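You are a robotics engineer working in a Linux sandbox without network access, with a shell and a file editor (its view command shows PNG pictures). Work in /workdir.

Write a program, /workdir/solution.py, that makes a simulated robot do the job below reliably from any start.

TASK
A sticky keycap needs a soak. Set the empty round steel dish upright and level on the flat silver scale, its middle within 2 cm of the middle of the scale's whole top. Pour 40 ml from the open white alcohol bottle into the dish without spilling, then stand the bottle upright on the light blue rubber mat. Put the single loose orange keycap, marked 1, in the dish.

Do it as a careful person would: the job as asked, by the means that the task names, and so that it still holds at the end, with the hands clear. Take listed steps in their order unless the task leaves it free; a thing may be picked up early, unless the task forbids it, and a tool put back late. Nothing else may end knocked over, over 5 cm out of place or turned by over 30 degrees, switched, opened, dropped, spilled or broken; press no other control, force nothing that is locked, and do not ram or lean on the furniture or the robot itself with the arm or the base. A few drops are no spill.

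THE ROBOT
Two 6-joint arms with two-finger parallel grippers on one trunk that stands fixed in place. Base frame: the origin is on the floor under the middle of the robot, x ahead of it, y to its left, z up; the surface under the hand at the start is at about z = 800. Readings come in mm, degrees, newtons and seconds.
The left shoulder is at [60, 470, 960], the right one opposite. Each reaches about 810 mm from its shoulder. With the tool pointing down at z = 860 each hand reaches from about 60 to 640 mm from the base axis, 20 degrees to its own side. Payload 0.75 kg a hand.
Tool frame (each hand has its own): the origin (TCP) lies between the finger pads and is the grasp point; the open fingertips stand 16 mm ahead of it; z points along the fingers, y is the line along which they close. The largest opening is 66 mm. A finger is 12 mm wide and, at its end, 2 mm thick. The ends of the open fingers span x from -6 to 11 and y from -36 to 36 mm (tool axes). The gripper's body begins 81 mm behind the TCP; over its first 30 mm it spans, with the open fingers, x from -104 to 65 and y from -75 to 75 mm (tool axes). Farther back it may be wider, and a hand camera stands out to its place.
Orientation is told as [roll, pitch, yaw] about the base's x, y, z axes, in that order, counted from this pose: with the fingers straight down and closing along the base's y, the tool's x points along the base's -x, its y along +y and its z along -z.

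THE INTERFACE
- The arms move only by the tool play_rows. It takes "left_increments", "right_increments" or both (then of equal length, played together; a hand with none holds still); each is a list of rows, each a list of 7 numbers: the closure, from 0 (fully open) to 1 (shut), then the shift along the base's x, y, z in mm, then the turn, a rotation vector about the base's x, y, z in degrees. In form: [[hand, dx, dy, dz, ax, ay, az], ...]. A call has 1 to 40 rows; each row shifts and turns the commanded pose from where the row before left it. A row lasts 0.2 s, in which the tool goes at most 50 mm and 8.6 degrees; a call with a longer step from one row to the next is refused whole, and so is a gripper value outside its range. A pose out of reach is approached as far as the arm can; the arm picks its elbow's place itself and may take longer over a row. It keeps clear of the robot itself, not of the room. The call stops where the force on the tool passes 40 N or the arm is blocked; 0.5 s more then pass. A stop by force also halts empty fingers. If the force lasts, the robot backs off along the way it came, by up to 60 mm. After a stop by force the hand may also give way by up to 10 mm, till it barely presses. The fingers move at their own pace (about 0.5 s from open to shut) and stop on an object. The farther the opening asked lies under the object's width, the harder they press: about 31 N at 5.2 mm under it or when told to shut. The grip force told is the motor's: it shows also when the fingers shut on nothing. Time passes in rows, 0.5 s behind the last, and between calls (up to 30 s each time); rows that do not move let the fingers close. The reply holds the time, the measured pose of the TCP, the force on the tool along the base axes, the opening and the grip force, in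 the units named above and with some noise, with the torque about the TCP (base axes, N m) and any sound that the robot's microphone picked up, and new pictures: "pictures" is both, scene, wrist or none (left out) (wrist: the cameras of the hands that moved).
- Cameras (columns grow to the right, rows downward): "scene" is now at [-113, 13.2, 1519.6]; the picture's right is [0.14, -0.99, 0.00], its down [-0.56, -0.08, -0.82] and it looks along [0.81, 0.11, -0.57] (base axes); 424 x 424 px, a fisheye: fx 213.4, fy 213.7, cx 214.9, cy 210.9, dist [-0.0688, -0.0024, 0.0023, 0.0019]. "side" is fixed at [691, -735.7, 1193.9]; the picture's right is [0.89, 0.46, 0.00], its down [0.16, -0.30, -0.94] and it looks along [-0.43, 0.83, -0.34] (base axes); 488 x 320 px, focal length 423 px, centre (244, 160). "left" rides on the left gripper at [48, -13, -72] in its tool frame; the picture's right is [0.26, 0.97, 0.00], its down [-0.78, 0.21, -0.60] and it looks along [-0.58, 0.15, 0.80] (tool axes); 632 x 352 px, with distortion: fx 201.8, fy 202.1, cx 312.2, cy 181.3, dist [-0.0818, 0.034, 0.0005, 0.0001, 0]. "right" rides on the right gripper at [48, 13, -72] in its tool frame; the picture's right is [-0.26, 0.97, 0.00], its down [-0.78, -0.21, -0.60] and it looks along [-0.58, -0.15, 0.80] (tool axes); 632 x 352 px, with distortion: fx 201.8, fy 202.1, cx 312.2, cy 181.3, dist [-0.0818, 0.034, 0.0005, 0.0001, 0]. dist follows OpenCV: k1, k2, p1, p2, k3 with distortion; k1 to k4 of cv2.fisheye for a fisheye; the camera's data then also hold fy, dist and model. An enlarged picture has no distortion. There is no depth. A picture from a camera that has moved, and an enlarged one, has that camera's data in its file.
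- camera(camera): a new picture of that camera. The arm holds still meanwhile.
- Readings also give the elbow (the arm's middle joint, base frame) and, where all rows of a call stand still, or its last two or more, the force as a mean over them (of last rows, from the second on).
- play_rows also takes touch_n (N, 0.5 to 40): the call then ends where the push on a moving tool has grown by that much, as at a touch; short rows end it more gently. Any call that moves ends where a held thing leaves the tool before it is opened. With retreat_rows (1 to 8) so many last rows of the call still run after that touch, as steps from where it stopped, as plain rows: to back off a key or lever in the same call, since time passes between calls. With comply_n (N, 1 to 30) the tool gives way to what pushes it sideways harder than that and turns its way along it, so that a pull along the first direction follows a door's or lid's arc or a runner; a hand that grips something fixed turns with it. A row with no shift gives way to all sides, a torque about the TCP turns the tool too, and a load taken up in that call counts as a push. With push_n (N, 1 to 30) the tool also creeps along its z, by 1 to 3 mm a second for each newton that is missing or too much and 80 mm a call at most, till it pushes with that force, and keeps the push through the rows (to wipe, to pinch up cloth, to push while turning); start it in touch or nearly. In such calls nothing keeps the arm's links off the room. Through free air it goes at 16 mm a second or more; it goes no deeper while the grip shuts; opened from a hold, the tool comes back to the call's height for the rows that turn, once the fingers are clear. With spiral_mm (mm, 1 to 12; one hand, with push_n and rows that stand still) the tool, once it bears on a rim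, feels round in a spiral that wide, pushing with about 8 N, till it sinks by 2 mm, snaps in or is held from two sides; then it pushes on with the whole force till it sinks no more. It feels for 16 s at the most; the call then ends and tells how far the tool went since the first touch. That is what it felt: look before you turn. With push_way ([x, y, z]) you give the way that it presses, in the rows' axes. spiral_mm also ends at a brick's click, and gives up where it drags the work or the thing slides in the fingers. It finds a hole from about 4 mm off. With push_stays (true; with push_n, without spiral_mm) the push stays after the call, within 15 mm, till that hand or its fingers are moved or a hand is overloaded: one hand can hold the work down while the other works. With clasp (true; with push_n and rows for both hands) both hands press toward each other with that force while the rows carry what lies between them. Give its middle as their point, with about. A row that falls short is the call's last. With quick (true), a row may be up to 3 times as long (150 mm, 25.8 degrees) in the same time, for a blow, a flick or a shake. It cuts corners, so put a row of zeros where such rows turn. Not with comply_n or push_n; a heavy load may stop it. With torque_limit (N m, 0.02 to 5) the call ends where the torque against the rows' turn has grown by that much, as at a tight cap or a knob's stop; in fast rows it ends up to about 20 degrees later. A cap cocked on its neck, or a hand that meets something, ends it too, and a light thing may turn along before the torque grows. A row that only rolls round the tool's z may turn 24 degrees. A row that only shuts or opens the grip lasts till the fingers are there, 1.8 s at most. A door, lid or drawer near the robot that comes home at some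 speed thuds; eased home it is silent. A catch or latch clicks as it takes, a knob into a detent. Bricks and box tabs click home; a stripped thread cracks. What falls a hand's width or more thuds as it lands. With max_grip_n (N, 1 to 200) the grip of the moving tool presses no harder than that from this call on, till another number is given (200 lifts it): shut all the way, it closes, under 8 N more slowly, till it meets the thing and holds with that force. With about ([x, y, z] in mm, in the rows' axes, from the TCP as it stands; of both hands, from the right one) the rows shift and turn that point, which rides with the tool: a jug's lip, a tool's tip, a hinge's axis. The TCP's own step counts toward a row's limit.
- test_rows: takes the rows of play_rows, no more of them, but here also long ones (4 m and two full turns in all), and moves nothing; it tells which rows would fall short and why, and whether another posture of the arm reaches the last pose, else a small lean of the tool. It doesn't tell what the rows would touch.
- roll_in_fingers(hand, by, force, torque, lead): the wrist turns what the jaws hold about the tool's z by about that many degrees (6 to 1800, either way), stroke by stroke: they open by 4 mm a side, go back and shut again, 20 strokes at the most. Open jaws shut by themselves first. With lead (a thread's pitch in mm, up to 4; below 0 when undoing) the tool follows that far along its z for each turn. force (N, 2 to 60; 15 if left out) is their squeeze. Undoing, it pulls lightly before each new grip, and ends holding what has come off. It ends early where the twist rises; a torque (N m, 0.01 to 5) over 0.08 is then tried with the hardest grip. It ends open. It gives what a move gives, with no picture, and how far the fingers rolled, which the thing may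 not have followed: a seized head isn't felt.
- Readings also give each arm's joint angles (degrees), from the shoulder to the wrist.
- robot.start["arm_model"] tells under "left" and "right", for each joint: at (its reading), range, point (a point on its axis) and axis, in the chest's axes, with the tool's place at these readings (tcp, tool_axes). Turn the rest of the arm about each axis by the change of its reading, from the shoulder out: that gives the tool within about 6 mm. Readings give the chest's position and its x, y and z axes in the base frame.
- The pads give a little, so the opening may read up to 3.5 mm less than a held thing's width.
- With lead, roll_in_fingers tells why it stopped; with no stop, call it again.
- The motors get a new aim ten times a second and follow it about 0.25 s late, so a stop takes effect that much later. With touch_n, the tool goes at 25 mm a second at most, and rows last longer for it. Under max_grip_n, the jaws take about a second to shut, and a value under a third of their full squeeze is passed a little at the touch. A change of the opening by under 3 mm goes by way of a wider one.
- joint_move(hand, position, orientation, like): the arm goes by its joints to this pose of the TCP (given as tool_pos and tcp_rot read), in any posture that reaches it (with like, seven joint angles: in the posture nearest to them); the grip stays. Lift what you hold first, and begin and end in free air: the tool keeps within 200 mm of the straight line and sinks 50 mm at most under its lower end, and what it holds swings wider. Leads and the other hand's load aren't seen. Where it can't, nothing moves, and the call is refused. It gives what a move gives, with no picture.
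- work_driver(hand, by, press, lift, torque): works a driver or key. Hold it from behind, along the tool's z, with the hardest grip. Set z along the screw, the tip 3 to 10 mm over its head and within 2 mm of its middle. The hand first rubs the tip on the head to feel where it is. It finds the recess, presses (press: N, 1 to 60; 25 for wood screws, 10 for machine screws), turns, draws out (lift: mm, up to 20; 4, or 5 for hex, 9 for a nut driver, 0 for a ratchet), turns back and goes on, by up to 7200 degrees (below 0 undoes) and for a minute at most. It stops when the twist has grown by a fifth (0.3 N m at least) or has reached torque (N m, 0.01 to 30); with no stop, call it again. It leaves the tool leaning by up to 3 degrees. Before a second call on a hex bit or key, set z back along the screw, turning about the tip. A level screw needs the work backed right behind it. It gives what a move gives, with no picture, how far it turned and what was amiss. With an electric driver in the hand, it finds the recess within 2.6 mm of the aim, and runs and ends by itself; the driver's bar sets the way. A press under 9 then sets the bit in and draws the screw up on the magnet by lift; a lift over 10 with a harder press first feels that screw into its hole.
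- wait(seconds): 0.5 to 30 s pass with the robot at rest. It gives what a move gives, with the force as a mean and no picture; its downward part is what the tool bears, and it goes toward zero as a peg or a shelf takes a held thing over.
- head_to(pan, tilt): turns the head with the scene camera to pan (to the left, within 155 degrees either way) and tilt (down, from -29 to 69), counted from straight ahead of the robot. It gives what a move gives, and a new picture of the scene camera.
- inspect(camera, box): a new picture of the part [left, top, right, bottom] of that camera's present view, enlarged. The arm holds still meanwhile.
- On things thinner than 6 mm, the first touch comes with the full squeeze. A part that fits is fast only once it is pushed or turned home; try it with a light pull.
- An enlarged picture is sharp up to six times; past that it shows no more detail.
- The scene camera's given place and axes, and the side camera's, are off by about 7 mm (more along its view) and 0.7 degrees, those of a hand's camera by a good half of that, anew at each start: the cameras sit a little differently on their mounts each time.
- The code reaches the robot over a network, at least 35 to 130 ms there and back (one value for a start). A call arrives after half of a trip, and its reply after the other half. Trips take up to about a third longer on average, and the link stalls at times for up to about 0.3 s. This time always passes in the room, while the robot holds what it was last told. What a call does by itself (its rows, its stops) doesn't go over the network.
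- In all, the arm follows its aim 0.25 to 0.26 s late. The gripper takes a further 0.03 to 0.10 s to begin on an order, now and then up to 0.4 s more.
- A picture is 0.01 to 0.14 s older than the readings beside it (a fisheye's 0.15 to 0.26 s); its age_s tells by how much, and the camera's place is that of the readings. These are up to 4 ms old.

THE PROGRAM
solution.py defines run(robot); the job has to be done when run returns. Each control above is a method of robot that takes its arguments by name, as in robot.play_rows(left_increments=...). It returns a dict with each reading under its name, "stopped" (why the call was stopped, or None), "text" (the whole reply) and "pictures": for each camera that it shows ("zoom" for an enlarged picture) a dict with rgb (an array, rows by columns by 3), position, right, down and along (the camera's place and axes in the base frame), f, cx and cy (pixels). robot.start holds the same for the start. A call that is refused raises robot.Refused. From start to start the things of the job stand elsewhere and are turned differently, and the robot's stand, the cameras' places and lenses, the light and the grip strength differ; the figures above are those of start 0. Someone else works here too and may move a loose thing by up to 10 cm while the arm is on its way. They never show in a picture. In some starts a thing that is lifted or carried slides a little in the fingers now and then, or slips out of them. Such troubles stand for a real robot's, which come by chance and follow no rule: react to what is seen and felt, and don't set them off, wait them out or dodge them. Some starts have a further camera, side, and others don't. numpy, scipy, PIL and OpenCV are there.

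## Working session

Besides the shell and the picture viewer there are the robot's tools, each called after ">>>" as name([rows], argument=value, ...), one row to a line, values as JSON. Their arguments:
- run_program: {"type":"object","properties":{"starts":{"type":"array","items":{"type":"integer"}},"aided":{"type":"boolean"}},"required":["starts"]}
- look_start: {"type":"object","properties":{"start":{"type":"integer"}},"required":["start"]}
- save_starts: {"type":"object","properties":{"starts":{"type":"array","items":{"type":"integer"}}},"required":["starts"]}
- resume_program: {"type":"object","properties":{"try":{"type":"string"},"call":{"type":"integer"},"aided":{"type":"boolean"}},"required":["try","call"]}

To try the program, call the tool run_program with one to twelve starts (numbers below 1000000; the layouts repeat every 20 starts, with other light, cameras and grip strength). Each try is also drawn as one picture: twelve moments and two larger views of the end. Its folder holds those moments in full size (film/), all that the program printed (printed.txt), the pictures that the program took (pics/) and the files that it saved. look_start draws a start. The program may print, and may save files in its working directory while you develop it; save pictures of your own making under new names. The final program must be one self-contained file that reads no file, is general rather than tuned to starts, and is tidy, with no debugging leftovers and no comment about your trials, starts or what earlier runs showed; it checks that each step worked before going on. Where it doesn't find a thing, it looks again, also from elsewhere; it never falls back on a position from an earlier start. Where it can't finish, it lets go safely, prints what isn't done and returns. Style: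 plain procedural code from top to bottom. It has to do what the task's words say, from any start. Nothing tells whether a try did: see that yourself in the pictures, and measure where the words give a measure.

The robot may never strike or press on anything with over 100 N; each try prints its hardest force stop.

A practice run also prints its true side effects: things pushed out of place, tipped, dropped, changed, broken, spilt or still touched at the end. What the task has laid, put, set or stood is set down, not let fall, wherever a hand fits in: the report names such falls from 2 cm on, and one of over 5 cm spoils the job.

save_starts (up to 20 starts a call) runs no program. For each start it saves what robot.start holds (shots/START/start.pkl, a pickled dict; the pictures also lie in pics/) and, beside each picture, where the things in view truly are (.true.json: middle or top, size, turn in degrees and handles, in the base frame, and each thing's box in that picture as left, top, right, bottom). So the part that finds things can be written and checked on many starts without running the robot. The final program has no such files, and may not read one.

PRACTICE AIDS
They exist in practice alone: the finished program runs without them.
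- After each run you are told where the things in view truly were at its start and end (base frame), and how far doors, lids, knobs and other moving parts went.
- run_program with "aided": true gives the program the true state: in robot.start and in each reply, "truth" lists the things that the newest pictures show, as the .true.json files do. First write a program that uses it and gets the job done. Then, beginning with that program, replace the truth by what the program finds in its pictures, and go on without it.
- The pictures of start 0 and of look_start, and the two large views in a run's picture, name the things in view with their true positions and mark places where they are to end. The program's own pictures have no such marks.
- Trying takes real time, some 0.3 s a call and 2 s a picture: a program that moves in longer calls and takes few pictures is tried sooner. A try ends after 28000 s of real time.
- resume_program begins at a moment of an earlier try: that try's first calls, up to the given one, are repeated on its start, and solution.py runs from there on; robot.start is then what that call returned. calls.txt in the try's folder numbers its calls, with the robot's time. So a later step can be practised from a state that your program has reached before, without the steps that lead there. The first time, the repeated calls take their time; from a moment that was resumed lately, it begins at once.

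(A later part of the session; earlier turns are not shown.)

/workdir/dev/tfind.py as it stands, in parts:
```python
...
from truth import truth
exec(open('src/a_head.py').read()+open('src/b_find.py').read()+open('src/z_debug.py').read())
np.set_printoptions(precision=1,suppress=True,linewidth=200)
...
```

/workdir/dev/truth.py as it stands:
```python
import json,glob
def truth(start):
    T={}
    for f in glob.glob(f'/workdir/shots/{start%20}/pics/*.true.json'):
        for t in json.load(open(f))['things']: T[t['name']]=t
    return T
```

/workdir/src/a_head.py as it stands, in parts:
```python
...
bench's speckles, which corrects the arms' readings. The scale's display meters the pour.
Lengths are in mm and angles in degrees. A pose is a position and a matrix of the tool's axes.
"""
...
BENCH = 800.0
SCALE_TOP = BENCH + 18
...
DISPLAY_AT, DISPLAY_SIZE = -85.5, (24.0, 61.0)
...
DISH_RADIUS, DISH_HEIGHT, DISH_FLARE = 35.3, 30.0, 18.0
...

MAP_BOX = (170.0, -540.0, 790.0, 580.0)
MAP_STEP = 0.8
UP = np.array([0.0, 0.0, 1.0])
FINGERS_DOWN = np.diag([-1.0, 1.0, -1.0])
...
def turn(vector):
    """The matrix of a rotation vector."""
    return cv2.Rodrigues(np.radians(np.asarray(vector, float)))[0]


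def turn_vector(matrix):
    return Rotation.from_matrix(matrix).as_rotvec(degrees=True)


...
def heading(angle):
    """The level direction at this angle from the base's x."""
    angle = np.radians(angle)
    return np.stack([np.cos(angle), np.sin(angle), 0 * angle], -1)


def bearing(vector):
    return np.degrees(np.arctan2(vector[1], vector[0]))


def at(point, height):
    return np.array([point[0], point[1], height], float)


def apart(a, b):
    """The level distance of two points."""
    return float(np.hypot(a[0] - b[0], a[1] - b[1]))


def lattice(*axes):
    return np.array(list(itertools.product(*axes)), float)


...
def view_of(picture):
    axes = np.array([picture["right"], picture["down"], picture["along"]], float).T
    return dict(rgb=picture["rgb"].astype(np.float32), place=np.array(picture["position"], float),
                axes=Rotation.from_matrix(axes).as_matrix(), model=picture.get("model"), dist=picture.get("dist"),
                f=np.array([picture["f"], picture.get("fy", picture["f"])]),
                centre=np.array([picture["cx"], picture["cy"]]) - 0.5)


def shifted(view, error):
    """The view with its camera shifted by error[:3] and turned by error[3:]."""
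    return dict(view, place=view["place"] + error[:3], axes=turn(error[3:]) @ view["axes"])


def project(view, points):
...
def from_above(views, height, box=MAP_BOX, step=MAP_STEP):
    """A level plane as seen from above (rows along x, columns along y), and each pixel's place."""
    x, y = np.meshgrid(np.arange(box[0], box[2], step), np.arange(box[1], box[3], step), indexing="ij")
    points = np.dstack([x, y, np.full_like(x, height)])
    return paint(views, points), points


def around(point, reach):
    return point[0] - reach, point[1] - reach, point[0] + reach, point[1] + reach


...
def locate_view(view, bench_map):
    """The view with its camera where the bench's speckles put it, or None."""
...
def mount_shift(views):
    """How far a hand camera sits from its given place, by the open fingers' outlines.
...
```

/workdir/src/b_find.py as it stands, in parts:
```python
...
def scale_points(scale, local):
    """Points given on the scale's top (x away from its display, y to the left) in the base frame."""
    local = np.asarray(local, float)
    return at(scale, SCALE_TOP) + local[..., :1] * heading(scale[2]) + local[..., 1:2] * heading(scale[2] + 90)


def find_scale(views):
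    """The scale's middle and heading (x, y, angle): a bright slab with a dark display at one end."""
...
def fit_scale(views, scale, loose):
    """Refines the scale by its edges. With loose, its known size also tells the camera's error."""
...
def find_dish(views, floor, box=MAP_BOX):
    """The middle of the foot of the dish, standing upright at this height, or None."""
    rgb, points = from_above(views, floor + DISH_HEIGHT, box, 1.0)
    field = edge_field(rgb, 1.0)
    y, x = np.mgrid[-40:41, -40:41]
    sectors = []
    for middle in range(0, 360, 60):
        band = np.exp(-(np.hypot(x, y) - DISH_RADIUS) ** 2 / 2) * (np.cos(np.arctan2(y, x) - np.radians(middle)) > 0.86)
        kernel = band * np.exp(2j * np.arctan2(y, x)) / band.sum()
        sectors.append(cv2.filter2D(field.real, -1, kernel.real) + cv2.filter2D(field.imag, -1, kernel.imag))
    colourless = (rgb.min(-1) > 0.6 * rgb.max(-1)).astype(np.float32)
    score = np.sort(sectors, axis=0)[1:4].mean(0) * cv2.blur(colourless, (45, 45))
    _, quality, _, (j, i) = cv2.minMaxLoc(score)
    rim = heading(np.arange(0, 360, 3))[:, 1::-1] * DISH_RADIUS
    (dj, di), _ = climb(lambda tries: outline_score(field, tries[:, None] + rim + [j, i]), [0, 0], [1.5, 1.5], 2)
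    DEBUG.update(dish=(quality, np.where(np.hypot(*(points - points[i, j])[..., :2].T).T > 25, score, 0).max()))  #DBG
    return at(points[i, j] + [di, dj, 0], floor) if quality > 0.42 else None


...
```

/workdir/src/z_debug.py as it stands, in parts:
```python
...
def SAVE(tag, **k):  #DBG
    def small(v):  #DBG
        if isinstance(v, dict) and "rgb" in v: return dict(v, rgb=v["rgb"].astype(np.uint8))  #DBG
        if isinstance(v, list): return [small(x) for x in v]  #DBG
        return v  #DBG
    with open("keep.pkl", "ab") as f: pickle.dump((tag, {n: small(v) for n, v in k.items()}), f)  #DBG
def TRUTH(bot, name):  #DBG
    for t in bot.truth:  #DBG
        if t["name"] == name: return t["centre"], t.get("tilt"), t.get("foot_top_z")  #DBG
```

View /workdir/dev/o.png

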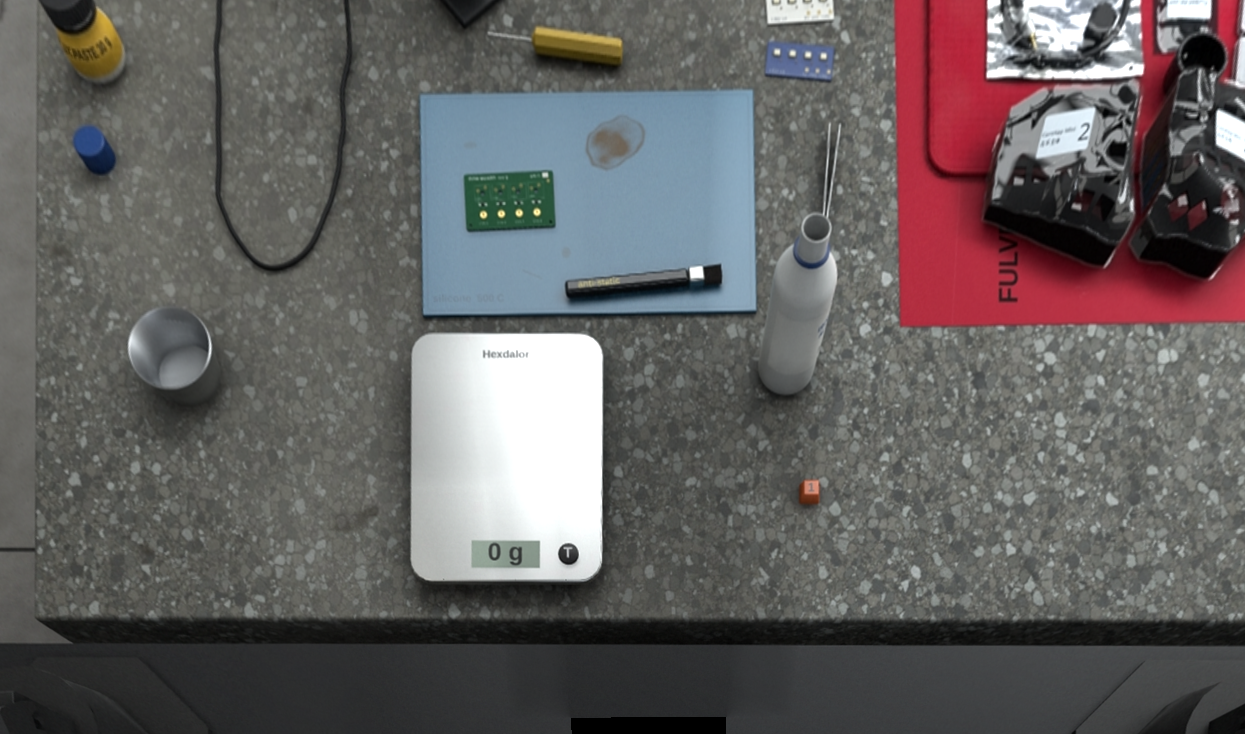

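```bash
cd /workdir && python3 - <<'E'
s=open('src/a_head.py').read()
s=s.replace("A pose is a position and a matrix of the tool's axes.","A pose is a 4 x 4 matrix in the base frame.")
s=s.replace('''MAP_BOX = (''','''SIDE = {"left": 1, "right": -1}
UPPER_ARM, FOREARM, HAND_LENGTH, UPPER_ARM_LEAN = 305.8, 300.0, 200.0, 11.23
JOINT_RANGE = np.array([[-175, -104, 2, -175, 2, -175], [175, 70, 178, 175, 126, 175]])
JOINT_PLAY = np.array([0.1, 0.7, 0.2, 0.05, 0.05, 0.05])
FULL_OPENING, FINGER_MIDDLE, FINGER_END = 66.0, 3.0, 16.0
FAST, STEADY, SLOW = 36.0, 20.0, 8.0  # mm a row

MAP_BOX = (''')
s=s.replace('''def lattice(*axes):''','''def pose_of(place, axes=np.eye(3)):
    pose = np.eye(4)
    pose[:3, :3], pose[:3, 3] = axes, place
    return pose


def moved(pose, shift):
    return pose_of(pose[:3, 3] + shift, pose[:3, :3])


def backed(pose, distance):
    return moved(pose, -distance * pose[:3, 2])


def step_between(start, end):
    """The shift and the turn that lead from one pose to another."""
    return np.r_[end[:3, 3] - start[:3, 3], turn_vector(end[:3, :3] @ start[:3, :3].T)]


def aim(azimuth, lean, roll=0):
    """The tool's axes: rolled about the vertical, then leant so that the fingers point toward azimuth."""
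    return turn(UP * azimuth) @ turn([0, -lean, 0]) @ turn(UP * roll) @ FINGERS_DOWN


def lattice(*axes):''')
open('src/a_head.py','w').write(s)
s=open('src/b_find.py').read()
s=s.replace("quality > 0.42","quality > 0.55")
open('src/b_find.py','w').write(s)
E
cat > src/c_arm.py <<'E'


# ---------------------------------------------------------------- the arms

def shoulder(hand):
    return np.array([60.0, 470.0 * SIDE[hand], 960.0])


def joints_at(hand, pose):
    """The six joint angles for a pose of the tool, with the elbow up."""
    reach = backed(pose, HAND_LENGTH)[:3, 3] - shoulder(hand)
    span, slope = np.linalg.norm(reach), bearing([reach[2], np.hypot(reach[0], reach[1])])
    upper, fore = (slope + sign * np.degrees(np.arccos(np.clip((a * a + span * span - b * b) / (2 * a * span), -1, 1)))
                   for sign, a, b in [(-1, UPPER_ARM, FOREARM), (1, FOREARM, UPPER_ARM)])
    wrist = Rotation.from_matrix((turn(UP * bearing(reach)) @ turn([0, fore, 0])).T @ pose[:3, :3])
    pitch = upper - UPPER_ARM_LEAN
    return np.r_[bearing(reach), pitch, fore - pitch, wrist.as_euler("ZYZ", degrees=True)]


def pose_at(hand, joints):
    upper, fore = (turn(UP * joints[0]) @ turn([0, joints[1] + angle, 0]) for angle in (UPPER_ARM_LEAN, joints[2]))
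    axes = fore @ Rotation.from_euler("ZYZ", joints[3:], degrees=True).as_matrix()
    return pose_of(shoulder(hand) + (UPPER_ARM * upper + FOREARM * fore + HAND_LENGTH * axes)[:, 2], axes)


def joint_room(hand, poses):
    """The least angle that a joint has to spare along these poses; the elbow must stay bent."""
    joints = np.array([joints_at(hand, pose) for pose in poses])
    return min((joints - JOINT_RANGE[0] - [0, 0, 20, 0, 0, 0]).min(), (JOINT_RANGE[1] - joints).min())


def read_pose(reply, hand):
    axes = Rotation.from_euler("xyz", reply[hand + "_tcp_rot"], degrees=True).as_matrix() @ FINGERS_DOWN
    return pose_of(reply[hand + "_tool_pos"], axes)


def true_pose(bot, hand):
    arm = bot.arms[hand]
    return moved(read_pose(bot.reply, hand) @ arm.twist, arm.offset)


def opening(bot, hand):
    return bot.reply[hand + "_gripper_width"]


def eased(start, end, pace):
    """Shares of the way, one a row, that begin and end gently."""
    step = step_between(start, end)
    count = int(1.6 * max(np.linalg.norm(step[:3]), 5 * np.linalg.norm(step[3:])) / pace) + 2
    return (1 - np.cos(np.pi * np.arange(1, count + 1) / count)) / 2


def line(start, end, pace):
    step = step_between(start, end)
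    return [pose_of(start[:3, 3] + share * step[:3], turn(share * step[3:]) @ start[:3, :3])
            for share in eased(start, end, pace)]


def play(bot, hand, steps, **options):
    rows = [[bot.arms[hand].closure, *map(float, step)] for step in steps]
    for first in range(0, len(rows), 40):
        bot.reply = bot.robot.play_rows(**{hand + "_increments": rows[first:first + 40]}, **options)
        if bot.reply["stopped"]:
            raise RuntimeError(f"the {hand} arm was stopped: {bot.reply['stopped']}")


def follow(bot, hand, path):
    """Moves the tool through true poses. A joint that changes its way is led on through its play."""
    arm = bot.arms[hand]
    last = read_pose(bot.reply, hand)
    joints, first_slack, steps = joints_at(hand, last), arm.slack, []
    for pose in path:
        ahead = joints_at(hand, moved(pose, -arm.offset) @ arm.twist.T)
        arm.slack = np.clip(arm.slack + 5 * (ahead - joints), -JOINT_PLAY, JOINT_PLAY)
        command = pose_at(hand, ahead + arm.slack - first_slack)
        step = step_between(last, command)
        parts = int(max(np.linalg.norm(step[:3]) / 48, np.linalg.norm(step[3:]) / 8.4)) + 1
        steps += [step / parts] * parts
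        joints, last = ahead, command
    play(bot, hand, steps + [np.zeros(6)])
    LOG(hand, "t", bot.reply["time"], "rows", len(steps), "to", path[-1][:3, 3], "miss", step_between(path[-1], true_pose(bot, hand)), "F", np.array(bot.reply[hand + "_wrist_force"]), "j", joints.round(), "w", opening(bot, hand), bot.reply["text"][:300] if "short" in bot.reply["text"] else "")  #DBG


def go(bot, hand, pose, pace=STEADY, within=np.inf):
    """Moves the tool straight to a pose, and corrects it till it is within so many mm."""
    for _ in range(5):
        follow(bot, hand, line(true_pose(bot, hand), pose, pace))
        if np.linalg.norm(true_pose(bot, hand)[:3, 3] - pose[:3, 3]) < within:
            break


def swing(bot, hand, pose):
    """Moves the empty hand to a pose: up, over all things by its joints, and down."""
    start = true_pose(bot, hand)
    high = [moved(end, UP * max(0, BENCH + 200 - end[2, 3])) for end in (start, pose)]
    first, second = (joints_at(hand, end) for end in high)
    over = [pose_at(hand, first + share * (second - first)) for share in eased(*high, FAST)]
    follow(bot, hand, line(start, high[0], FAST) + over + line(high[1], pose, FAST))


def park(bot, hand):
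    swing(bot, hand, pose_of([250, 480 * SIDE[hand], 1120], FINGERS_DOWN))


def set_fingers(bot, hand, width, **options):
    bot.arms[hand].closure = float(np.clip(1 - width / FULL_OPENING, 0, 1))
    play(bot, hand, np.zeros((3, 6)), **options)
    LOG(hand, "fingers", width, opening(bot, hand), bot.reply[hand + "_gripper_force"])  #DBG


# ---------------------------------------------------------------- looking

def hand_view(bot, hand):
    """A new view of the hand's camera, in the tool's frame."""
    bot.reply = bot.robot.camera(camera=hand)
    bot.truth = bot.reply.get("truth", [])  #DBG
    view = view_of(bot.reply["pictures"][hand])
    view = carried(view, np.linalg.inv(read_pose(bot.reply, hand)))
    return dict(view, place=view["place"] + bot.arms[hand].mount)


def carried(view, pose):
    return dict(view, place=pose[:3, :3] @ view["place"] + pose[:3, 3], axes=pose[:3, :3] @ view["axes"])


def look(bot, hand):
    """A new view of the hand's camera. Where it shows enough of the bench, it corrects the arm's reading."""
    arm, own = bot.arms[hand], hand_view(bot, hand)
    located = locate_view(carried(own, true_pose(bot, hand)), bot.bench_map)
    before = true_pose(bot, hand)  #DBG
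    if located is not None:
        axes, read = located["axes"] @ own["axes"].T, read_pose(bot.reply, hand)
        arm.offset = located["place"] - axes @ own["place"] - read[:3, 3]
        arm.twist = pose_of(np.zeros(3), read[:3, :3].T @ axes)
    LOG(hand, "look", "LOST" if located is None else step_between(before, true_pose(bot, hand)), "offset", arm.offset, turn_vector(arm.twist[:3, :3]))  #DBG
    SAVE("look", hand=hand, view=carried(own, true_pose(bot, hand)), pose=true_pose(bot, hand), truth=bot.truth, found=located is not None, read=read_pose(bot.reply, hand))  #DBG
    return carried(own, true_pose(bot, hand))


def head_view(bot, point, half=36):
    """An enlarged view of the head's camera, so many of its pixels around a point."""
    size = np.array(bot.scene["rgb"].shape[1::-1])
    u, v = np.clip(project(bot.scene, point), half, size - half).astype(int).tolist()
    reply = bot.robot.inspect(camera="scene", box=[u - half, v - half, u + half, v + half])
    bot.truth = reply.get("truth", [])  #DBG
    return shifted(view_of(reply["pictures"]["zoom"]), bot.head_error)


def bench_views(bot):
    return [head_view(bot, [x, y, BENCH]) for x in (300, 560) for y in range(-440, 441, 220)]


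def survey(bot):
    """Parks the arms, learns how the cameras sit and maps the bench."""
    for hand, arm in bot.arms.items():
        views = [hand_view(bot, hand)]
        park(bot, hand)
        shift, quality = mount_shift(views + [hand_view(bot, hand)])
        arm.mount = shift if quality > 0.35 else arm.mount
        LOG(hand, "mount", shift, quality)  #DBG
    for pan, tilt in [(0, 52), (10, 45), (-10, 58)]:
        bot.reply = bot.robot.head_to(pan=pan, tilt=tilt)
        bot.scene = view_of(bot.reply["pictures"]["scene"])
        views = bench_views(bot)
        scale = find_scale(views)
        scale, error = (None, None) if scale is None else fit_scale(views, scale, True)
        if scale is not None:
            bot.scale, bot.head_error, bot.views = scale, error, [shifted(view, error) for view in views]
            bot.bench_map = from_above(bot.views, BENCH)[0].mean(-1)
            LOG("scale", scale, error, "true", [t for t in bot.reply.get("truth", []) if t["name"] == "parts scale"])  #DBG
            bot.base_truth = bot.reply.get("truth", [])  #DBG
            SAVE("survey", views=bot.views, scale=scale, truth=bot.base_truth)  #DBG
            return
    raise RuntimeError("the scale was not found")
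E
cat > src/d_job.py <<'E'


# ---------------------------------------------------------------- the job

def nearer_hand(bot, place):
    return "left" if place[1] > bot.scale[1] else "right"


def close_in(bot, hand, thing, grasp_of, find, distances):
    """Brings the open hand to a thing in stages, with a look at each. Gives its place, or None if it is lost."""
    swing(bot, hand, backed(grasp_of(thing), distances[0]))
    stage = 0
    for _ in range(16):
        seen = find(look(bot, hand), thing)
        LOG("close_in", stage, thing, seen, DEBUG.get("dish"))  #DBG
        if seen is None or apart(seen, thing) > 8:
            if stage > 0:
                go(bot, hand, backed(grasp_of(thing), distances[0]))
            if seen is None:
                return None
            stage = 0
        elif np.linalg.norm(step_between(true_pose(bot, hand), backed(grasp_of(seen), distances[stage]))[:3]) < (
                2.5 + distances[stage] / 8):
            stage += 1
            if stage == len(distances):
                return seen
        thing = seen
        go(bot, hand, backed(grasp_of(thing), distances[stage]), STEADY, 1.5 + distances[stage] / 15)
    return None


def dish_grasp(hand, foot):
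    """The tool's pose that pinches the dish's wall on the arm's side."""
    azimuth, depth = bearing(foot - shoulder(hand)), 4
    axes = aim(azimuth, DISH_FLARE, 90 * SIDE[hand])
    rim = foot + UP * DISH_HEIGHT - DISH_RADIUS * heading(azimuth)
    return pose_of(rim + axes @ [-FINGER_MIDDLE, 0, depth], axes)


def place_dish(bot):
    foot = find_dish(bot.views, BENCH)
    hand = nearer_hand(bot, foot)
    set_fingers(bot, hand, 26)
    foot = close_in(bot, hand, foot, lambda place: dish_grasp(hand, place),
                    lambda view, place: find_dish([view], BENCH, around(place, 160)), (90, 35, 0))
    LOG("true", TRUTH(bot, "rinsing dish"))  #DBG
    set_fingers(bot, hand, 0)
    look(bot, hand)
    LOG("true", TRUTH(bot, "rinsing dish"))  #DBG
    go(bot, hand, moved(dish_grasp(hand, foot), UP * 35), SLOW, 3)
    view = look(bot, hand)
    LOG("true", TRUTH(bot, "rinsing dish"), find_dish([view], BENCH + 35, around(foot, 60)), DEBUG["dish"])  #DBG
    goal = dish_grasp(hand, at(bot.scale, SCALE_TOP))
    go(bot, hand, moved(goal, UP * 17), STEADY, 3)
    view = look(bot, hand)
    LOG("true", TRUTH(bot, "rinsing dish"), find_dish([view], BENCH + 35, around(bot.scale, 60)), DEBUG["dish"])  #DBG
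    go(bot, hand, moved(goal, UP * 8), SLOW, 2)
    go(bot, hand, moved(goal, -UP * 1), SLOW)
    look(bot, hand)
    LOG("true", TRUTH(bot, "rinsing dish"))  #DBG
    set_fingers(bot, hand, 20)
    go(bot, hand, backed(true_pose(bot, hand), 60))
    park(bot, hand)
    view = head_view(bot, at(bot.scale, SCALE_TOP))
    bot.dish = find_dish([view], SCALE_TOP, around(bot.scale, 90))
    LOG("dish", bot.dish, DEBUG["dish"], "true", TRUTH(bot, "rinsing dish"))  #DBG
    SAVE("display", view=head_view(bot, scale_points(bot.scale, [DISPLAY_AT, 0]), 16), scale=bot.scale)  #DBG


def run(robot):
    arms = {hand: SimpleNamespace(offset=np.zeros(3), twist=np.eye(4), mount=np.zeros(3), slack=np.zeros(6),
                                  closure=0.0) for hand in SIDE}
    bot = SimpleNamespace(robot=robot, reply=robot.start, arms=arms, head_error=np.zeros(6))
    survey(bot)
    place_dish(bot)
E
cat > dev/build.sh <<'E'
#!/bin/sh
cd /workdir
if [ "$1" = final ]; then cat src/[a-y]_*.py | grep -v '#DBG$' > solution.py; else cat src/*.py $1 > solution.py; fi
python3 -c "import ast;ast.parse(open('solution.py').read())" && wc -l solution.py
E
chmod +x dev/build.sh; dev/build.sh; python3 - <<'E'
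exec(open('solution.py').read())
import pickle
s=pickle.load(open('shots/0/start.pkl','rb'))
for h in SIDE:
    P=read_pose(s,h); j=joints_at(h,P); print(j,s[h+'_joint angles'],step_between(P,pose_at(h,j)))
E
```

```text
761 solution.py
[-38.1  -2.9  86.7  -0.1  96.8 -38. ] [38.1, -2.9, 0.0, 86.8, 0.1, 96.7, 37.9] [-0.  0. -0. -0.  0.  0.]
[53.2 23.6 61.8  0.  95.4 53.2] [53.3, 23.6, 0.0, 61.9, 0.0, 95.3, 53.2] [-0. -0.  0. -0. -0. -0.]
```

>>> run_program(starts=[0], aided=true)

```text
start 0: the program crashed; ended at 0 s after 1 calls; force stops 0; side effects: none; picture: runs/007_start0/film.png
truly, at the start (base frame, mm): rinsing dish middle [269.0, 287.0, 815.0], turned -34.0 degrees; parts scale pan top [368.0, 70.0, 818.0], turned -90.0 degrees; alcohol bottle middle [384.0, -64.0, 864.0], turned 58.0 degrees; silicone mat middle [590.0, 0.0, 801.0], turned -89.0 degrees; number keycap middle [330.0, -200.0, 804.0], turned -90.0 degrees; dish top [269.0, 287.0, 804.0], turned -34.0 degrees; parts scale tare button middle [264.0, 15.0, 819.0], slid to -0.0 (shut 0.0, open 2.0); parts scale middle [350.0, 70.0, 809.0], turned -90.0 degrees; board brush middle [515.0, -50.0, 807.0], turned -84.0 degrees; pair of tweezers middle [600.0, -212.0, 804.0], turned -6.0 degrees; leg middle [592.0, -217.0, 804.0], turned to -0.0 degrees (shut 0.0, open 4.0); green row board middle [590.0, 70.0, 805.0], turned -87.0 degrees
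truly, at the end (base frame, mm): rinsing dish middle [269.0, 287.0, 815.0], turned -34.0 degrees; parts scale pan top [368.0, 70.0, 818.0], turned -90.0 degrees; alcohol bottle middle [384.0, -64.0, 864.0], turned 58.0 degrees; silicone mat middle [590.0, 0.0, 801.0], turned -89.0 degrees; number keycap middle [330.0, -200.0, 804.0], turned -90.0 degrees; dish top [269.0, 287.0, 804.0], turned -34.0 degrees; parts scale tare button middle [264.0, 15.0, 819.0], slid to -0.0 (shut 0.0, open 2.0); parts scale middle [350.0, 70.0, 809.0], turned -90.0 degrees; board brush middle [515.0, -50.0, 807.0], turned -84.0 degrees; pair of tweezers middle [600.0, -212.0, 804.0], turned -6.0 degrees; leg middle [592.0, -217.0, 804.0], turned to -0.0 degrees (shut 0.0, open 4.0); green row board middle [590.0, 70.0, 805.0], turned -87.0 degrees
truly, parts that move: parts scale tare button slides from 0 (shut) to 2 (open) mm: -0 at the start, -0 to -0 on the way, -0 at the end; leg turns from 0 (shut) to 4 (open) degrees: -0 at the start, -0 to -0 on the way, -0 at the end
Traceback (most recent call last):
  File "solution.py", line 745, in run
    survey(bot)
    ~~~~~~^^^^^
  File "solution.py", line 653, in survey
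    views = [hand_view(bot, hand)]
             ~~~~~~~~~^^^^^^^^^^^
  File "solution.py", line 615, in hand_view
    view = carried(view, np.linalg.inv(read_pose(bot.reply, hand)))
                                       ~~~~~~~~~^^^^^^^^^^^^^^^^^
  File "solution.py", line 530, in read_pose
    axes = Rotation.from_euler("xyz", reply[hand + "_tcp_rot"], degrees=True).as_matrix() @ FINGERS_DOWN
                                      ~~~~~^^^^^^^^^^^^^^^^^^^
KeyError: 'left_tcp_rot'
```

```bash
cd /workdir && python3 - <<'E'
s=open('src/c_arm.py').read()
s=s.replace('''    bot.reply = bot.robot.camera(camera=hand)
''','''    play(bot, hand, np.zeros((1, 6)), pictures="wrist")
''')
open('src/c_arm.py','w').write(s)
E
dev/build.sh
```

```text
761 solution.py
```

>>> run_program(starts=[0], aided=true)

```text
start 0: the program ran to its end; ended at 63 s after 42 calls; force stops 0; side effects: none; picture: runs/008_start0/film.png
truly, at the start (base frame, mm): rinsing dish middle [269.0, 287.0, 815.0], turned -34.0 degrees; parts scale pan top [368.0, 70.0, 818.0], turned -90.0 degrees; alcohol bottle middle [384.0, -64.0, 864.0], turned 58.0 degrees; silicone mat middle [590.0, 0.0, 801.0], turned -89.0 degrees; number keycap middle [330.0, -200.0, 804.0], turned -90.0 degrees; dish top [269.0, 287.0, 804.0], turned -34.0 degrees; parts scale tare button middle [264.0, 15.0, 819.0], slid to -0.0 (shut 0.0, open 2.0); parts scale middle [350.0, 70.0, 809.0], turned -90.0 degrees; board brush middle [515.0, -50.0, 807.0], turned -84.0 degrees; pair of tweezers middle [600.0, -212.0, 804.0], turned -6.0 degrees; leg middle [592.0, -217.0, 804.0], turned to -0.0 degrees (shut 0.0, open 4.0); green row board middle [590.0, 70.0, 805.0], turned -87.0 degrees
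truly, at the end (base frame, mm): rinsing dish middle [348.0, 70.0, 833.0], turned -45.0 degrees; parts scale pan top [368.0, 70.0, 818.0], turned -90.0 degrees; alcohol bottle middle [384.0, -64.0, 864.0], turned 58.0 degrees; silicone mat middle [590.0, 0.0, 801.0], turned -89.0 degrees; number keycap middle [330.0, -200.0, 804.0], turned -90.0 degrees; dish top [348.0, 70.0, 822.0], turned -45.0 degrees
truly, parts that move: parts scale tare button slides from 0 (shut) to 2 (open) mm: -0 at the start, -0 to -0 on the way, -0 at the end; leg turns from 0 (shut) to 4 (open) degrees: -0 at the start, -0 to -0 on the way, -0 at the end
```

```bash
cd /workdir && cat $(ls -d runs/* | tail -1)/log.txt | cut -c1-230
```

```text
left t 4.80 rows 16 to [ 250.  480. 1120.] miss [ 1.3  0.9  2.2 -0.4 -0.5  0.1] F [ 9.9 -1.3  7.2] j [  3. -31. 107.  -0. 104.   3.] w 66.00 
left mount [ 0.5 -0.8  4. ] 0.71
right t 12.20 rows 24 to [ 250. -480. 1120.] miss [ 1.6 -0.1  9.   1.  -0.5 -0.1] F [9.6 0.2 6.8] j [ -3. -31. 107.   0. 104.  -3.] w 66.00 
right mount [-3.5  2.   3.3] 0.72
scale [352.   60.1  -0.9] [-0.   0.  -3.1  0.2 -0.4 -0. ] true []
left fingers 26 26.10 0.10
left t 23.70 rows 20 to [230.1 322.8 911.8] miss [-4.8  0.4  0.4  1.4  0.1 -0.3] F [-0.2 -1.5  7.9] j [-41. -30. 149.  -0.  43. -89.] w 26.10 
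left look [ 6.3 -7.7  1.8  1.  -0.7 -3.4] offset [ 6.3 -7.7  1.8] [-0.1 -0.1  3.6]
close_in 0 [274.4 279.5 800. ] [273.9 280.  800. ] (0.6988353729248047, np.float32(0.3008052))
left t 26.90 rows 6 to [242.3 312.  859.5] miss [1.8 0.1 0.8 0.3 0.1 0.5] F [1.  1.3 7.8] j [-40. -19. 155.  -2.  26. -91.] w 26.10 
left look [ 0.3  0.4 -0.6  0.   0.   0. ] offset [ 6.6 -7.3  1.3] [-0.1 -0.1  3.6]
close_in 1 [273.9 280.  800. ] [274.6 279.7 800. ] (0.6554660201072693, np.float32(0.32145086))
left t 29.90 rows 4 to [251.1 304.5 826.2] miss [ 0.5 -0.7 -0.1 -0.1  0.3  0.1] F [ 1.  -0.8  9.7] j [-40.  -8. 155.  -2.  15. -90.] w 26.10 
left look [ 0.2  0.1 -0.2 -0.   0.   0. ] offset [ 6.8 -7.2  1.1] [-0.1 -0.1  3.6]
close_in 2 [274.6 279.7 800. ] [274.1 279.4 800. ] (0.6096378564834595, np.float32(0.35527554))
true ([269.0, 287.0, 815.0], 0, [800.0, 831.0])
left fingers 0 3.00 31.20
left look [-0.2 -0.3  0.1 -0.   0.   0. ] offset [ 6.7 -7.5  1.2] [-0.1 -0.1  3.6]
true ([269.0, 287.0, 817.0], 3, [799.0, 834.0])
left t 36.60 rows 9 to [250.7 304.3 861.2] miss [-1.9  0.6 -0.8 -0.2  0.2 -0.2] F [  0.2  -0.7 -12.2] j [-40. -17. 152.  -1.  26. -91.] w 3.00 
left look [-0.2  0.   0.2 -0.   0.   0. ] offset [ 6.5 -7.4  1.3] [-0.1 -0.1  3.6]
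true ([265.0, 288.0, 852.0], 3, [835.0, 870.0]) None (0.34245169162750244, np.float32(0.22632371))
left t 42.60 rows 20 to [334.6  89.6 861.2] miss [  0.9   2.9 -10.2   0.4   0.2   0.3] F [-9.7 12.7  0.8] j [-54.  19. 107.  -0.  36. -93.] w 2.70 
left t 43.90 rows 2 to [334.6  89.6 861.2] miss [-0.8 -0.6 -4.4  0.9  0.5 -0.1] F [-1.3  2.7 -9.4] j [-54.  19. 107.  -0.  36. -93.] w 2.70 
left t 45.10 rows 2 to [334.6  89.6 861.2] miss [ 0.6 -1.4  2.9 -0.3 -0.2 -0.2] F [  8.9 -14.1  -4.6] j [-54.  19. 107.  -0.  36. -93.] w 2.70 
left t 46.20 rows 2 to [334.6  89.6 861.2] miss [ 0.   0.6  0.4 -0.3 -0.1  0.1] F [ 0.2 -1.5 -1.2] j [-54.  19. 107.  -0.  36. -93.] w 2.70 
left look [-2.8 -1.7 -1.3 -0.   0.3 -0.1] offset [ 3.7 -9.2  0.1] [-0.3  0.2  3.6]
true ([346.0, 69.0, 852.0], 4, [834.0, 870.0]) None (0.40491220355033875, np.float32(0.33821264))
left t 49.00 rows 3 to [334.6  89.6 852.2] miss [ 0.9  0.9  3.1 -0.  -0.1 -0. ] F [-0.6  1.   4.9] j [-54.  20. 107.  -0.  35. -93.] w 2.70 
left t 50.20 rows 2 to [334.6  89.6 852.2] miss [-0.3 -0.4  0.2 -0.  -0.1  0.1] F [0.5 0.2 4.8] j [-54.  20. 107.  -0.  35. -93.] w 2.70 
left t 51.50 rows 3 to [334.6  89.6 843.2] miss [-0.3 -0.6  0.4 -0.1 -0.1  0.1] F [-0.4 -0.9  5.3] j [-54.  21. 108.  -0.  33. -93.] w 2.70 
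left look [ 0.   0.3 -0.2  0.   0.1  0.1] offset [ 3.7 -8.9 -0.2] [-0.4  0.2  3.5]
true ([348.0, 69.0, 835.0], 4, [817.0, 853.0])
left fingers 20 19.80 0.10
left t 56.30 rows 6 to [323.7 104.3 900. ] miss [ 1.3 -0.2 -1.7  0.   0.1 -0. ] F [  7.8 -11.   -5.5] j [-54.  12. 109.   0.  41. -93.] w 19.80 
left t 62.50 rows 27 to [ 250.  480. 1120.] miss [ 3.4 -2.  13.  -1.9  0.9  0. ] F [ 9.3 -0.5  6.3] j [  6. -31. 107.  -0. 104.   3.] w 19.80 
dish [350.2  59.9 818. ] (0.9503707885742188, np.float32(0.7690521)) true ([348.0, 70.0, 833.0], 0, [818.0, 849.0])
```

```bash
cd /workdir && cat > dev/k.py <<'E'
import pickle,glob,sys,time
exec(''.join(open(f).read() for f in sorted(glob.glob('/workdir/src/*.py'))))
def load(run):
    d=glob.glob(f'/workdir/runs/{run}*')[0]; out=[]
    with open(d+'/keep.pkl','rb') as f:
        while True:
            try: tag,k=pickle.load(f)
            except EOFError: return out
            def big(v):
                if isinstance(v,dict) and 'rgb' in v: return dict(v,rgb=v['rgb'].astype(np.float32))
                if isinstance(v,list): return [big(x) for x in v]
                return v
            out.append(SimpleNamespace(tag=tag,**{n:big(v) for n,v in k.items()}))
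def sheet(ims,cols,path='/workdir/dev/o.png',gain=1.0,scale=1):
    ims=[np.clip(np.asarray(i,float)*gain,0,255).astype(np.uint8) for i in ims]
    ims=[np.dstack([i]*3) if i.ndim==2 else i for i in ims]
    h=max(i.shape[0] for i in ims); w=max(i.shape[1] for i in ims)
    ims=[np.pad(i,((0,h-i.shape[0]+2),(0,w-i.shape[1]+2),(0,0))) for i in ims]
    while len(ims)%cols: ims.append(ims[0]*0)
    im=np.vstack([np.hstack(ims[i:i+cols]) for i in range(0,len(ims),cols)])
    if scale!=1: im=cv2.resize(im,None,fx=scale,fy=scale,interpolation=cv2.INTER_CUBIC if scale>1 else cv2.INTER_AREA)
    cv2.imwrite(path,im[...,::-1])
def draw(view,pts,col=(255,0,0),im=None):
    im=view['rgb'].copy() if im is None else im
    for u,v in project(view,pts).reshape(-1,2):
        if 0<=u<im.shape[1]-1 and 0<=v<im.shape[0]-1: im[int(round(v)),int(round(u))]=col
    return im
E
python3 - <<'E'
exec(open('/workdir/dev/k.py').read())
K=load('008')
L=[k for k in K if k.tag=='look']
sheet([L[i].view['rgb'] for i in (0,2,4,5)],2,gain=1.2)
E
```

```text
(no output)
```

View /workdir/dev/o.png

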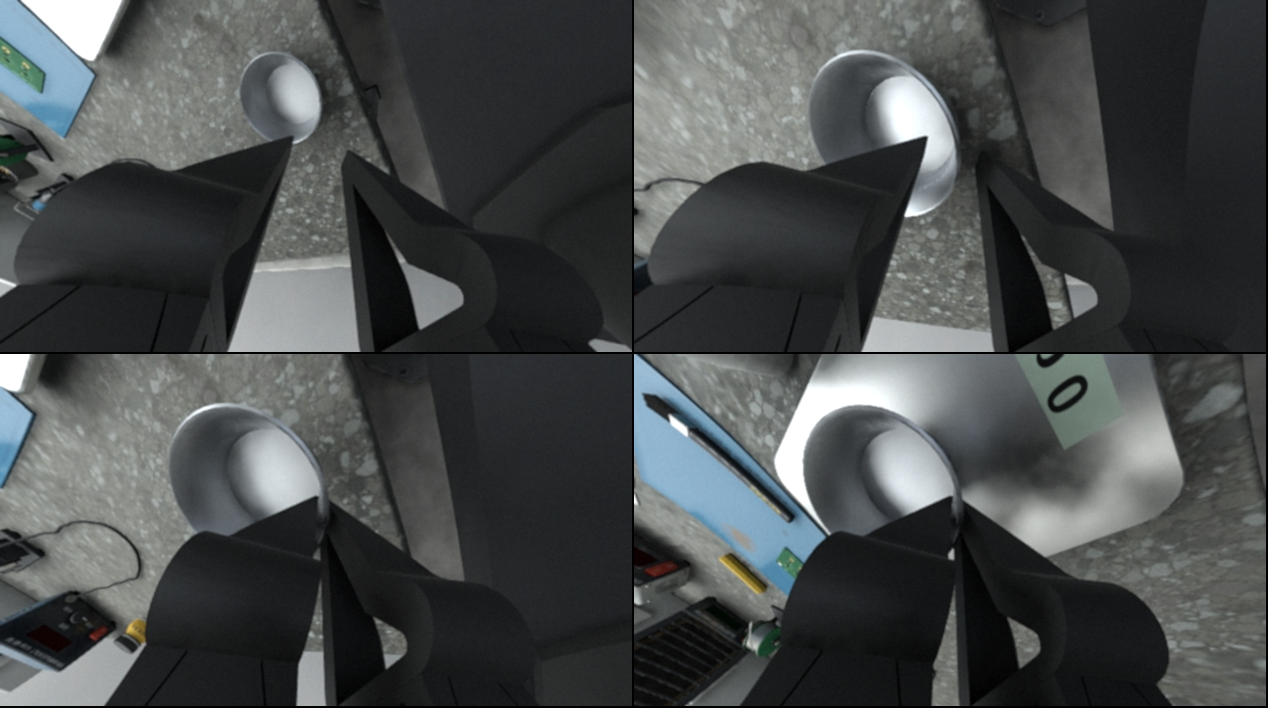

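```bash
cd /workdir && cat > dev/plan.py <<'E'
exec(open('/workdir/dev/k.py').read())
sys.path.insert(0,'/workdir/dev')
from truth import truth
h='right'
def upright(foot,az,lean): return pose_of(foot+UP*60+8*heading(az),aim(az,lean))
def pour(dish,az,gam,tilt,lean,lipz):
    psi=az+gam
    lip=UP*128+10*heading(psi)
    R=turn(heading(psi+90)*tilt)
    return pose_of(at(dish,lipz)-8*heading(psi),R)@moved(upright(np.zeros(3),az,lean),-lip)
if __name__=='__main__':
  for lean in (50,60):
    print('lean',lean)
    for d in [(350,20),(350,70),(350,120),(400,120)]:
        dish=at(d,818); rad=bearing(dish-shoulder(h))
        for gam in (30,45,60):
            out=[]
            for dl in (-15,0,15,30,45,60):
                az=rad+dl
                P=[upright(at(dish,860)-90*heading(az+gam),az,lean)]+[pour(dish,az,gam,t,lean,z) for t,z in [(55,905),(70,885),(85,870)]]
                path=line(P[0],P[1],40)+P[2:]
                out.append('%4d'%joint_room(h,path))
            el=np.degrees(np.arcsin(-P[2][2,2]))
            print(d,'gam',gam,'elev %d'%el,*out,'| j at +30',joints_at(h,pour(dish,rad+30,gam,75,lean,880)).round())
  for i in range(20):
    b=at(truth(i)['alcohol bottle']['centre'],800); rad=bearing(b-shoulder(h))
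    print(i,b[:2],*['%4d'%joint_room(h,[backed(upright(b,rad+dl,55),k) for k in (0,60,110)]) for dl in (-45,-30,-15,0,15,30,45,60)],joints_at(h,upright(b,rad+35,55)).round())
E
python3 dev/plan.py
```

```text
lean 50
(350, 20) gam 30 elev 57    5    3   19   24   28   25 | j at +30 [ 65.  41.  73. -39.  68. -24.]
(350, 20) gam 45 elev 46    9    4   18   25   25   18 | j at +30 [ 65.  36.  86. -58.  49. -10.]
(350, 20) gam 60 elev 35    7    5   13   12    5   -2 | j at +30 [ 63.  35.  97. -91.  34.  19.]
(350, 70) gam 30 elev 57  -10  -10    5   13   18   13 | j at +30 [ 67.  51.  54. -37.  75. -30.]
(350, 70) gam 45 elev 46  -10    6   17   22   24  -10 | j at +30 [ 67.  44.  72. -53.  53. -18.]
(350, 70) gam 60 elev 35    9    9   18   18   11  -10 | j at +30 [ 65.  41.  84. -82.  34.   8.]
(350, 120) gam 30 elev 57  -10  -10  -10  -10    0  -10 | j at +30 [ 69.  72.  11. -36.  92. -43.]
(350, 120) gam 45 elev 46  -10  -10    3   12   11  -10 | j at +30 [ 69.  54.  52. -48.  58. -27.]
(350, 120) gam 60 elev 35  -10    7   14   18  -10  -10 | j at +30 [ 67.  49.  68. -71.  36.  -5.]
(400, 120) gam 30 elev 57  -10  -10  -10  -10  -10  -10 | j at +30 [ 65.  73.  11. -36.  91. -43.]
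(400, 120) gam 45 elev 46  -10  -10  -10    3  -10  -10 | j at +30 [ 65.  62.  37. -45.  63. -34.]
(400, 120) gam 60 elev 35  -10   -3    8   13  -10  -10 | j at +30 [ 63.  54.  58. -65.  38. -13.]
lean 60
(350, 20) gam 30 elev 61   15   -1   13   26   33   23 | j at +30 [ 63.  35.  81. -35.  56. -27.]
(350, 20) gam 45 elev 48   15   -4    8   16   17   13 | j at +30 [ 62.  32.  93. -58.  36. -11.]
(350, 20) gam 60 elev 35   15   -2    1    0    4    9 | j at +30 [  59.   32.  102. -108.   23.   33.]
(350, 70) gam 30 elev 61  -10    0   15   21   24   13 | j at +30 [ 65.  44.  65. -33.  61. -32.]
(350, 70) gam 45 elev 48   12    0   12   21   23    2 | j at +30 [ 64.  39.  80. -51.  39. -20.]
(350, 70) gam 60 elev 35   12   -1    5    5    0  -10 | j at +30 [ 62.  38.  89. -93.  22.  17.]
(350, 120) gam 30 elev 61  -10  -10  -10    7   12  -10 | j at +30 [ 66.  56.  43. -30.  71. -38.]
(350, 120) gam 45 elev 48  -10    1   15   19   13  -10 | j at +30 [ 66.  48.  63. -45.  44. -29.]
(350, 120) gam 60 elev 35    8    1   11   12    2  -10 | j at +30 [ 64.  45.  75. -75.  22.  -2.]
(400, 120) gam 30 elev 61  -10  -10  -10  -10  -10  -10 | j at +30 [ 63.  72.  11. -29.  84. -46.]
(400, 120) gam 45 elev 48  -10  -10    7   13    0  -10 | j at +30 [ 62.  54.  52. -41.  48. -34.]
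(400, 120) gam 60 elev 35   -1    3   14   16  -10  -10 | j at +30 [ 60.  50.  66. -66.  24. -12.]
0 [384. -64.]   38   31   19   -5   19   31   38   32 [  39.   29.  108.   91.   37. -124.]
1 [260. -81.]   41   34   19   -4   19   34   41   43 [  47.   19.  127.  100.   40. -138.]
2 [ 268. -244.]   25   19    9   -5    9   19   25   28 [  21.    6.  152.  102.   47. -153.]
3 [401. -97.]   40   31   21   -5   21   31   40   34 [  34.   27.  111.   93.   38. -126.]
4 [ 265. -223.]   26   20   10   -5   10   20   26   29 [  25.    7.  150.  102.   46. -152.]
5 [ 266. -208.]   27   21   10   -5   10   21   27   31 [  28.    8.  148.  103.   46. -151.]
6 [ 385. -172.]   41   34   19   -5   19   34   41   42 [  27.   20.  126.   99.   40. -137.]
7 [ 264. -168.]   31   24   12   -4   12   24   31   34 [  35.   11.  142.  103.   44. -147.]
8 [ 442. -128.]   39   31   20   -4   20   31   39   33 [  29.   28.  110.   92.   38. -125.]
9 [ 248. -237.]   24   18    9   -5    9   18   24   27 [  24.    5.  154.  101.   48. -154.]
10 [240. -73.]   41   33   19   -5   19   33   41   43 [  49.   19.  127.  100.   40. -138.]
11 [ 327. -253.]   29   22   11   -5   11   22   29   32 [  17.    9.  146.  103.   45. -150.]
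12 [ 314. -115.]   41   34   19   -5   19   34   41   43 [  38.   19.  127.  100.   40. -138.]
13 [421. -86.]   37   30   19   -5   19   30   37   31 [  34.   30.  106.   90.   37. -122.]
14 [ 468. -263.]   44   33   21   -5   21   33   44   40 [  12.   21.  122.   98.   39. -135.]
15 [ 434. -220.]   43   34   20   -5   20   34   43   41 [  18.   21.  124.   99.   40. -136.]
16 [ 403. -254.]   36   29   15   -5   15   29   36   39 [  14.   16.  134.  101.   42. -142.]
17 [ 349. -102.]   44   33   23   -5   23   33   44   39 [  37.   23.  120.   97.   39. -133.]
18 [252. -72.]   41   34   19   -5   19   34   41   42 [  48.   20.  126.   99.   40. -137.]
19 [291. -15.]   39   31   20   -4   20   31   39   34 [  50.   28.  110.   92.   38. -125.]
```

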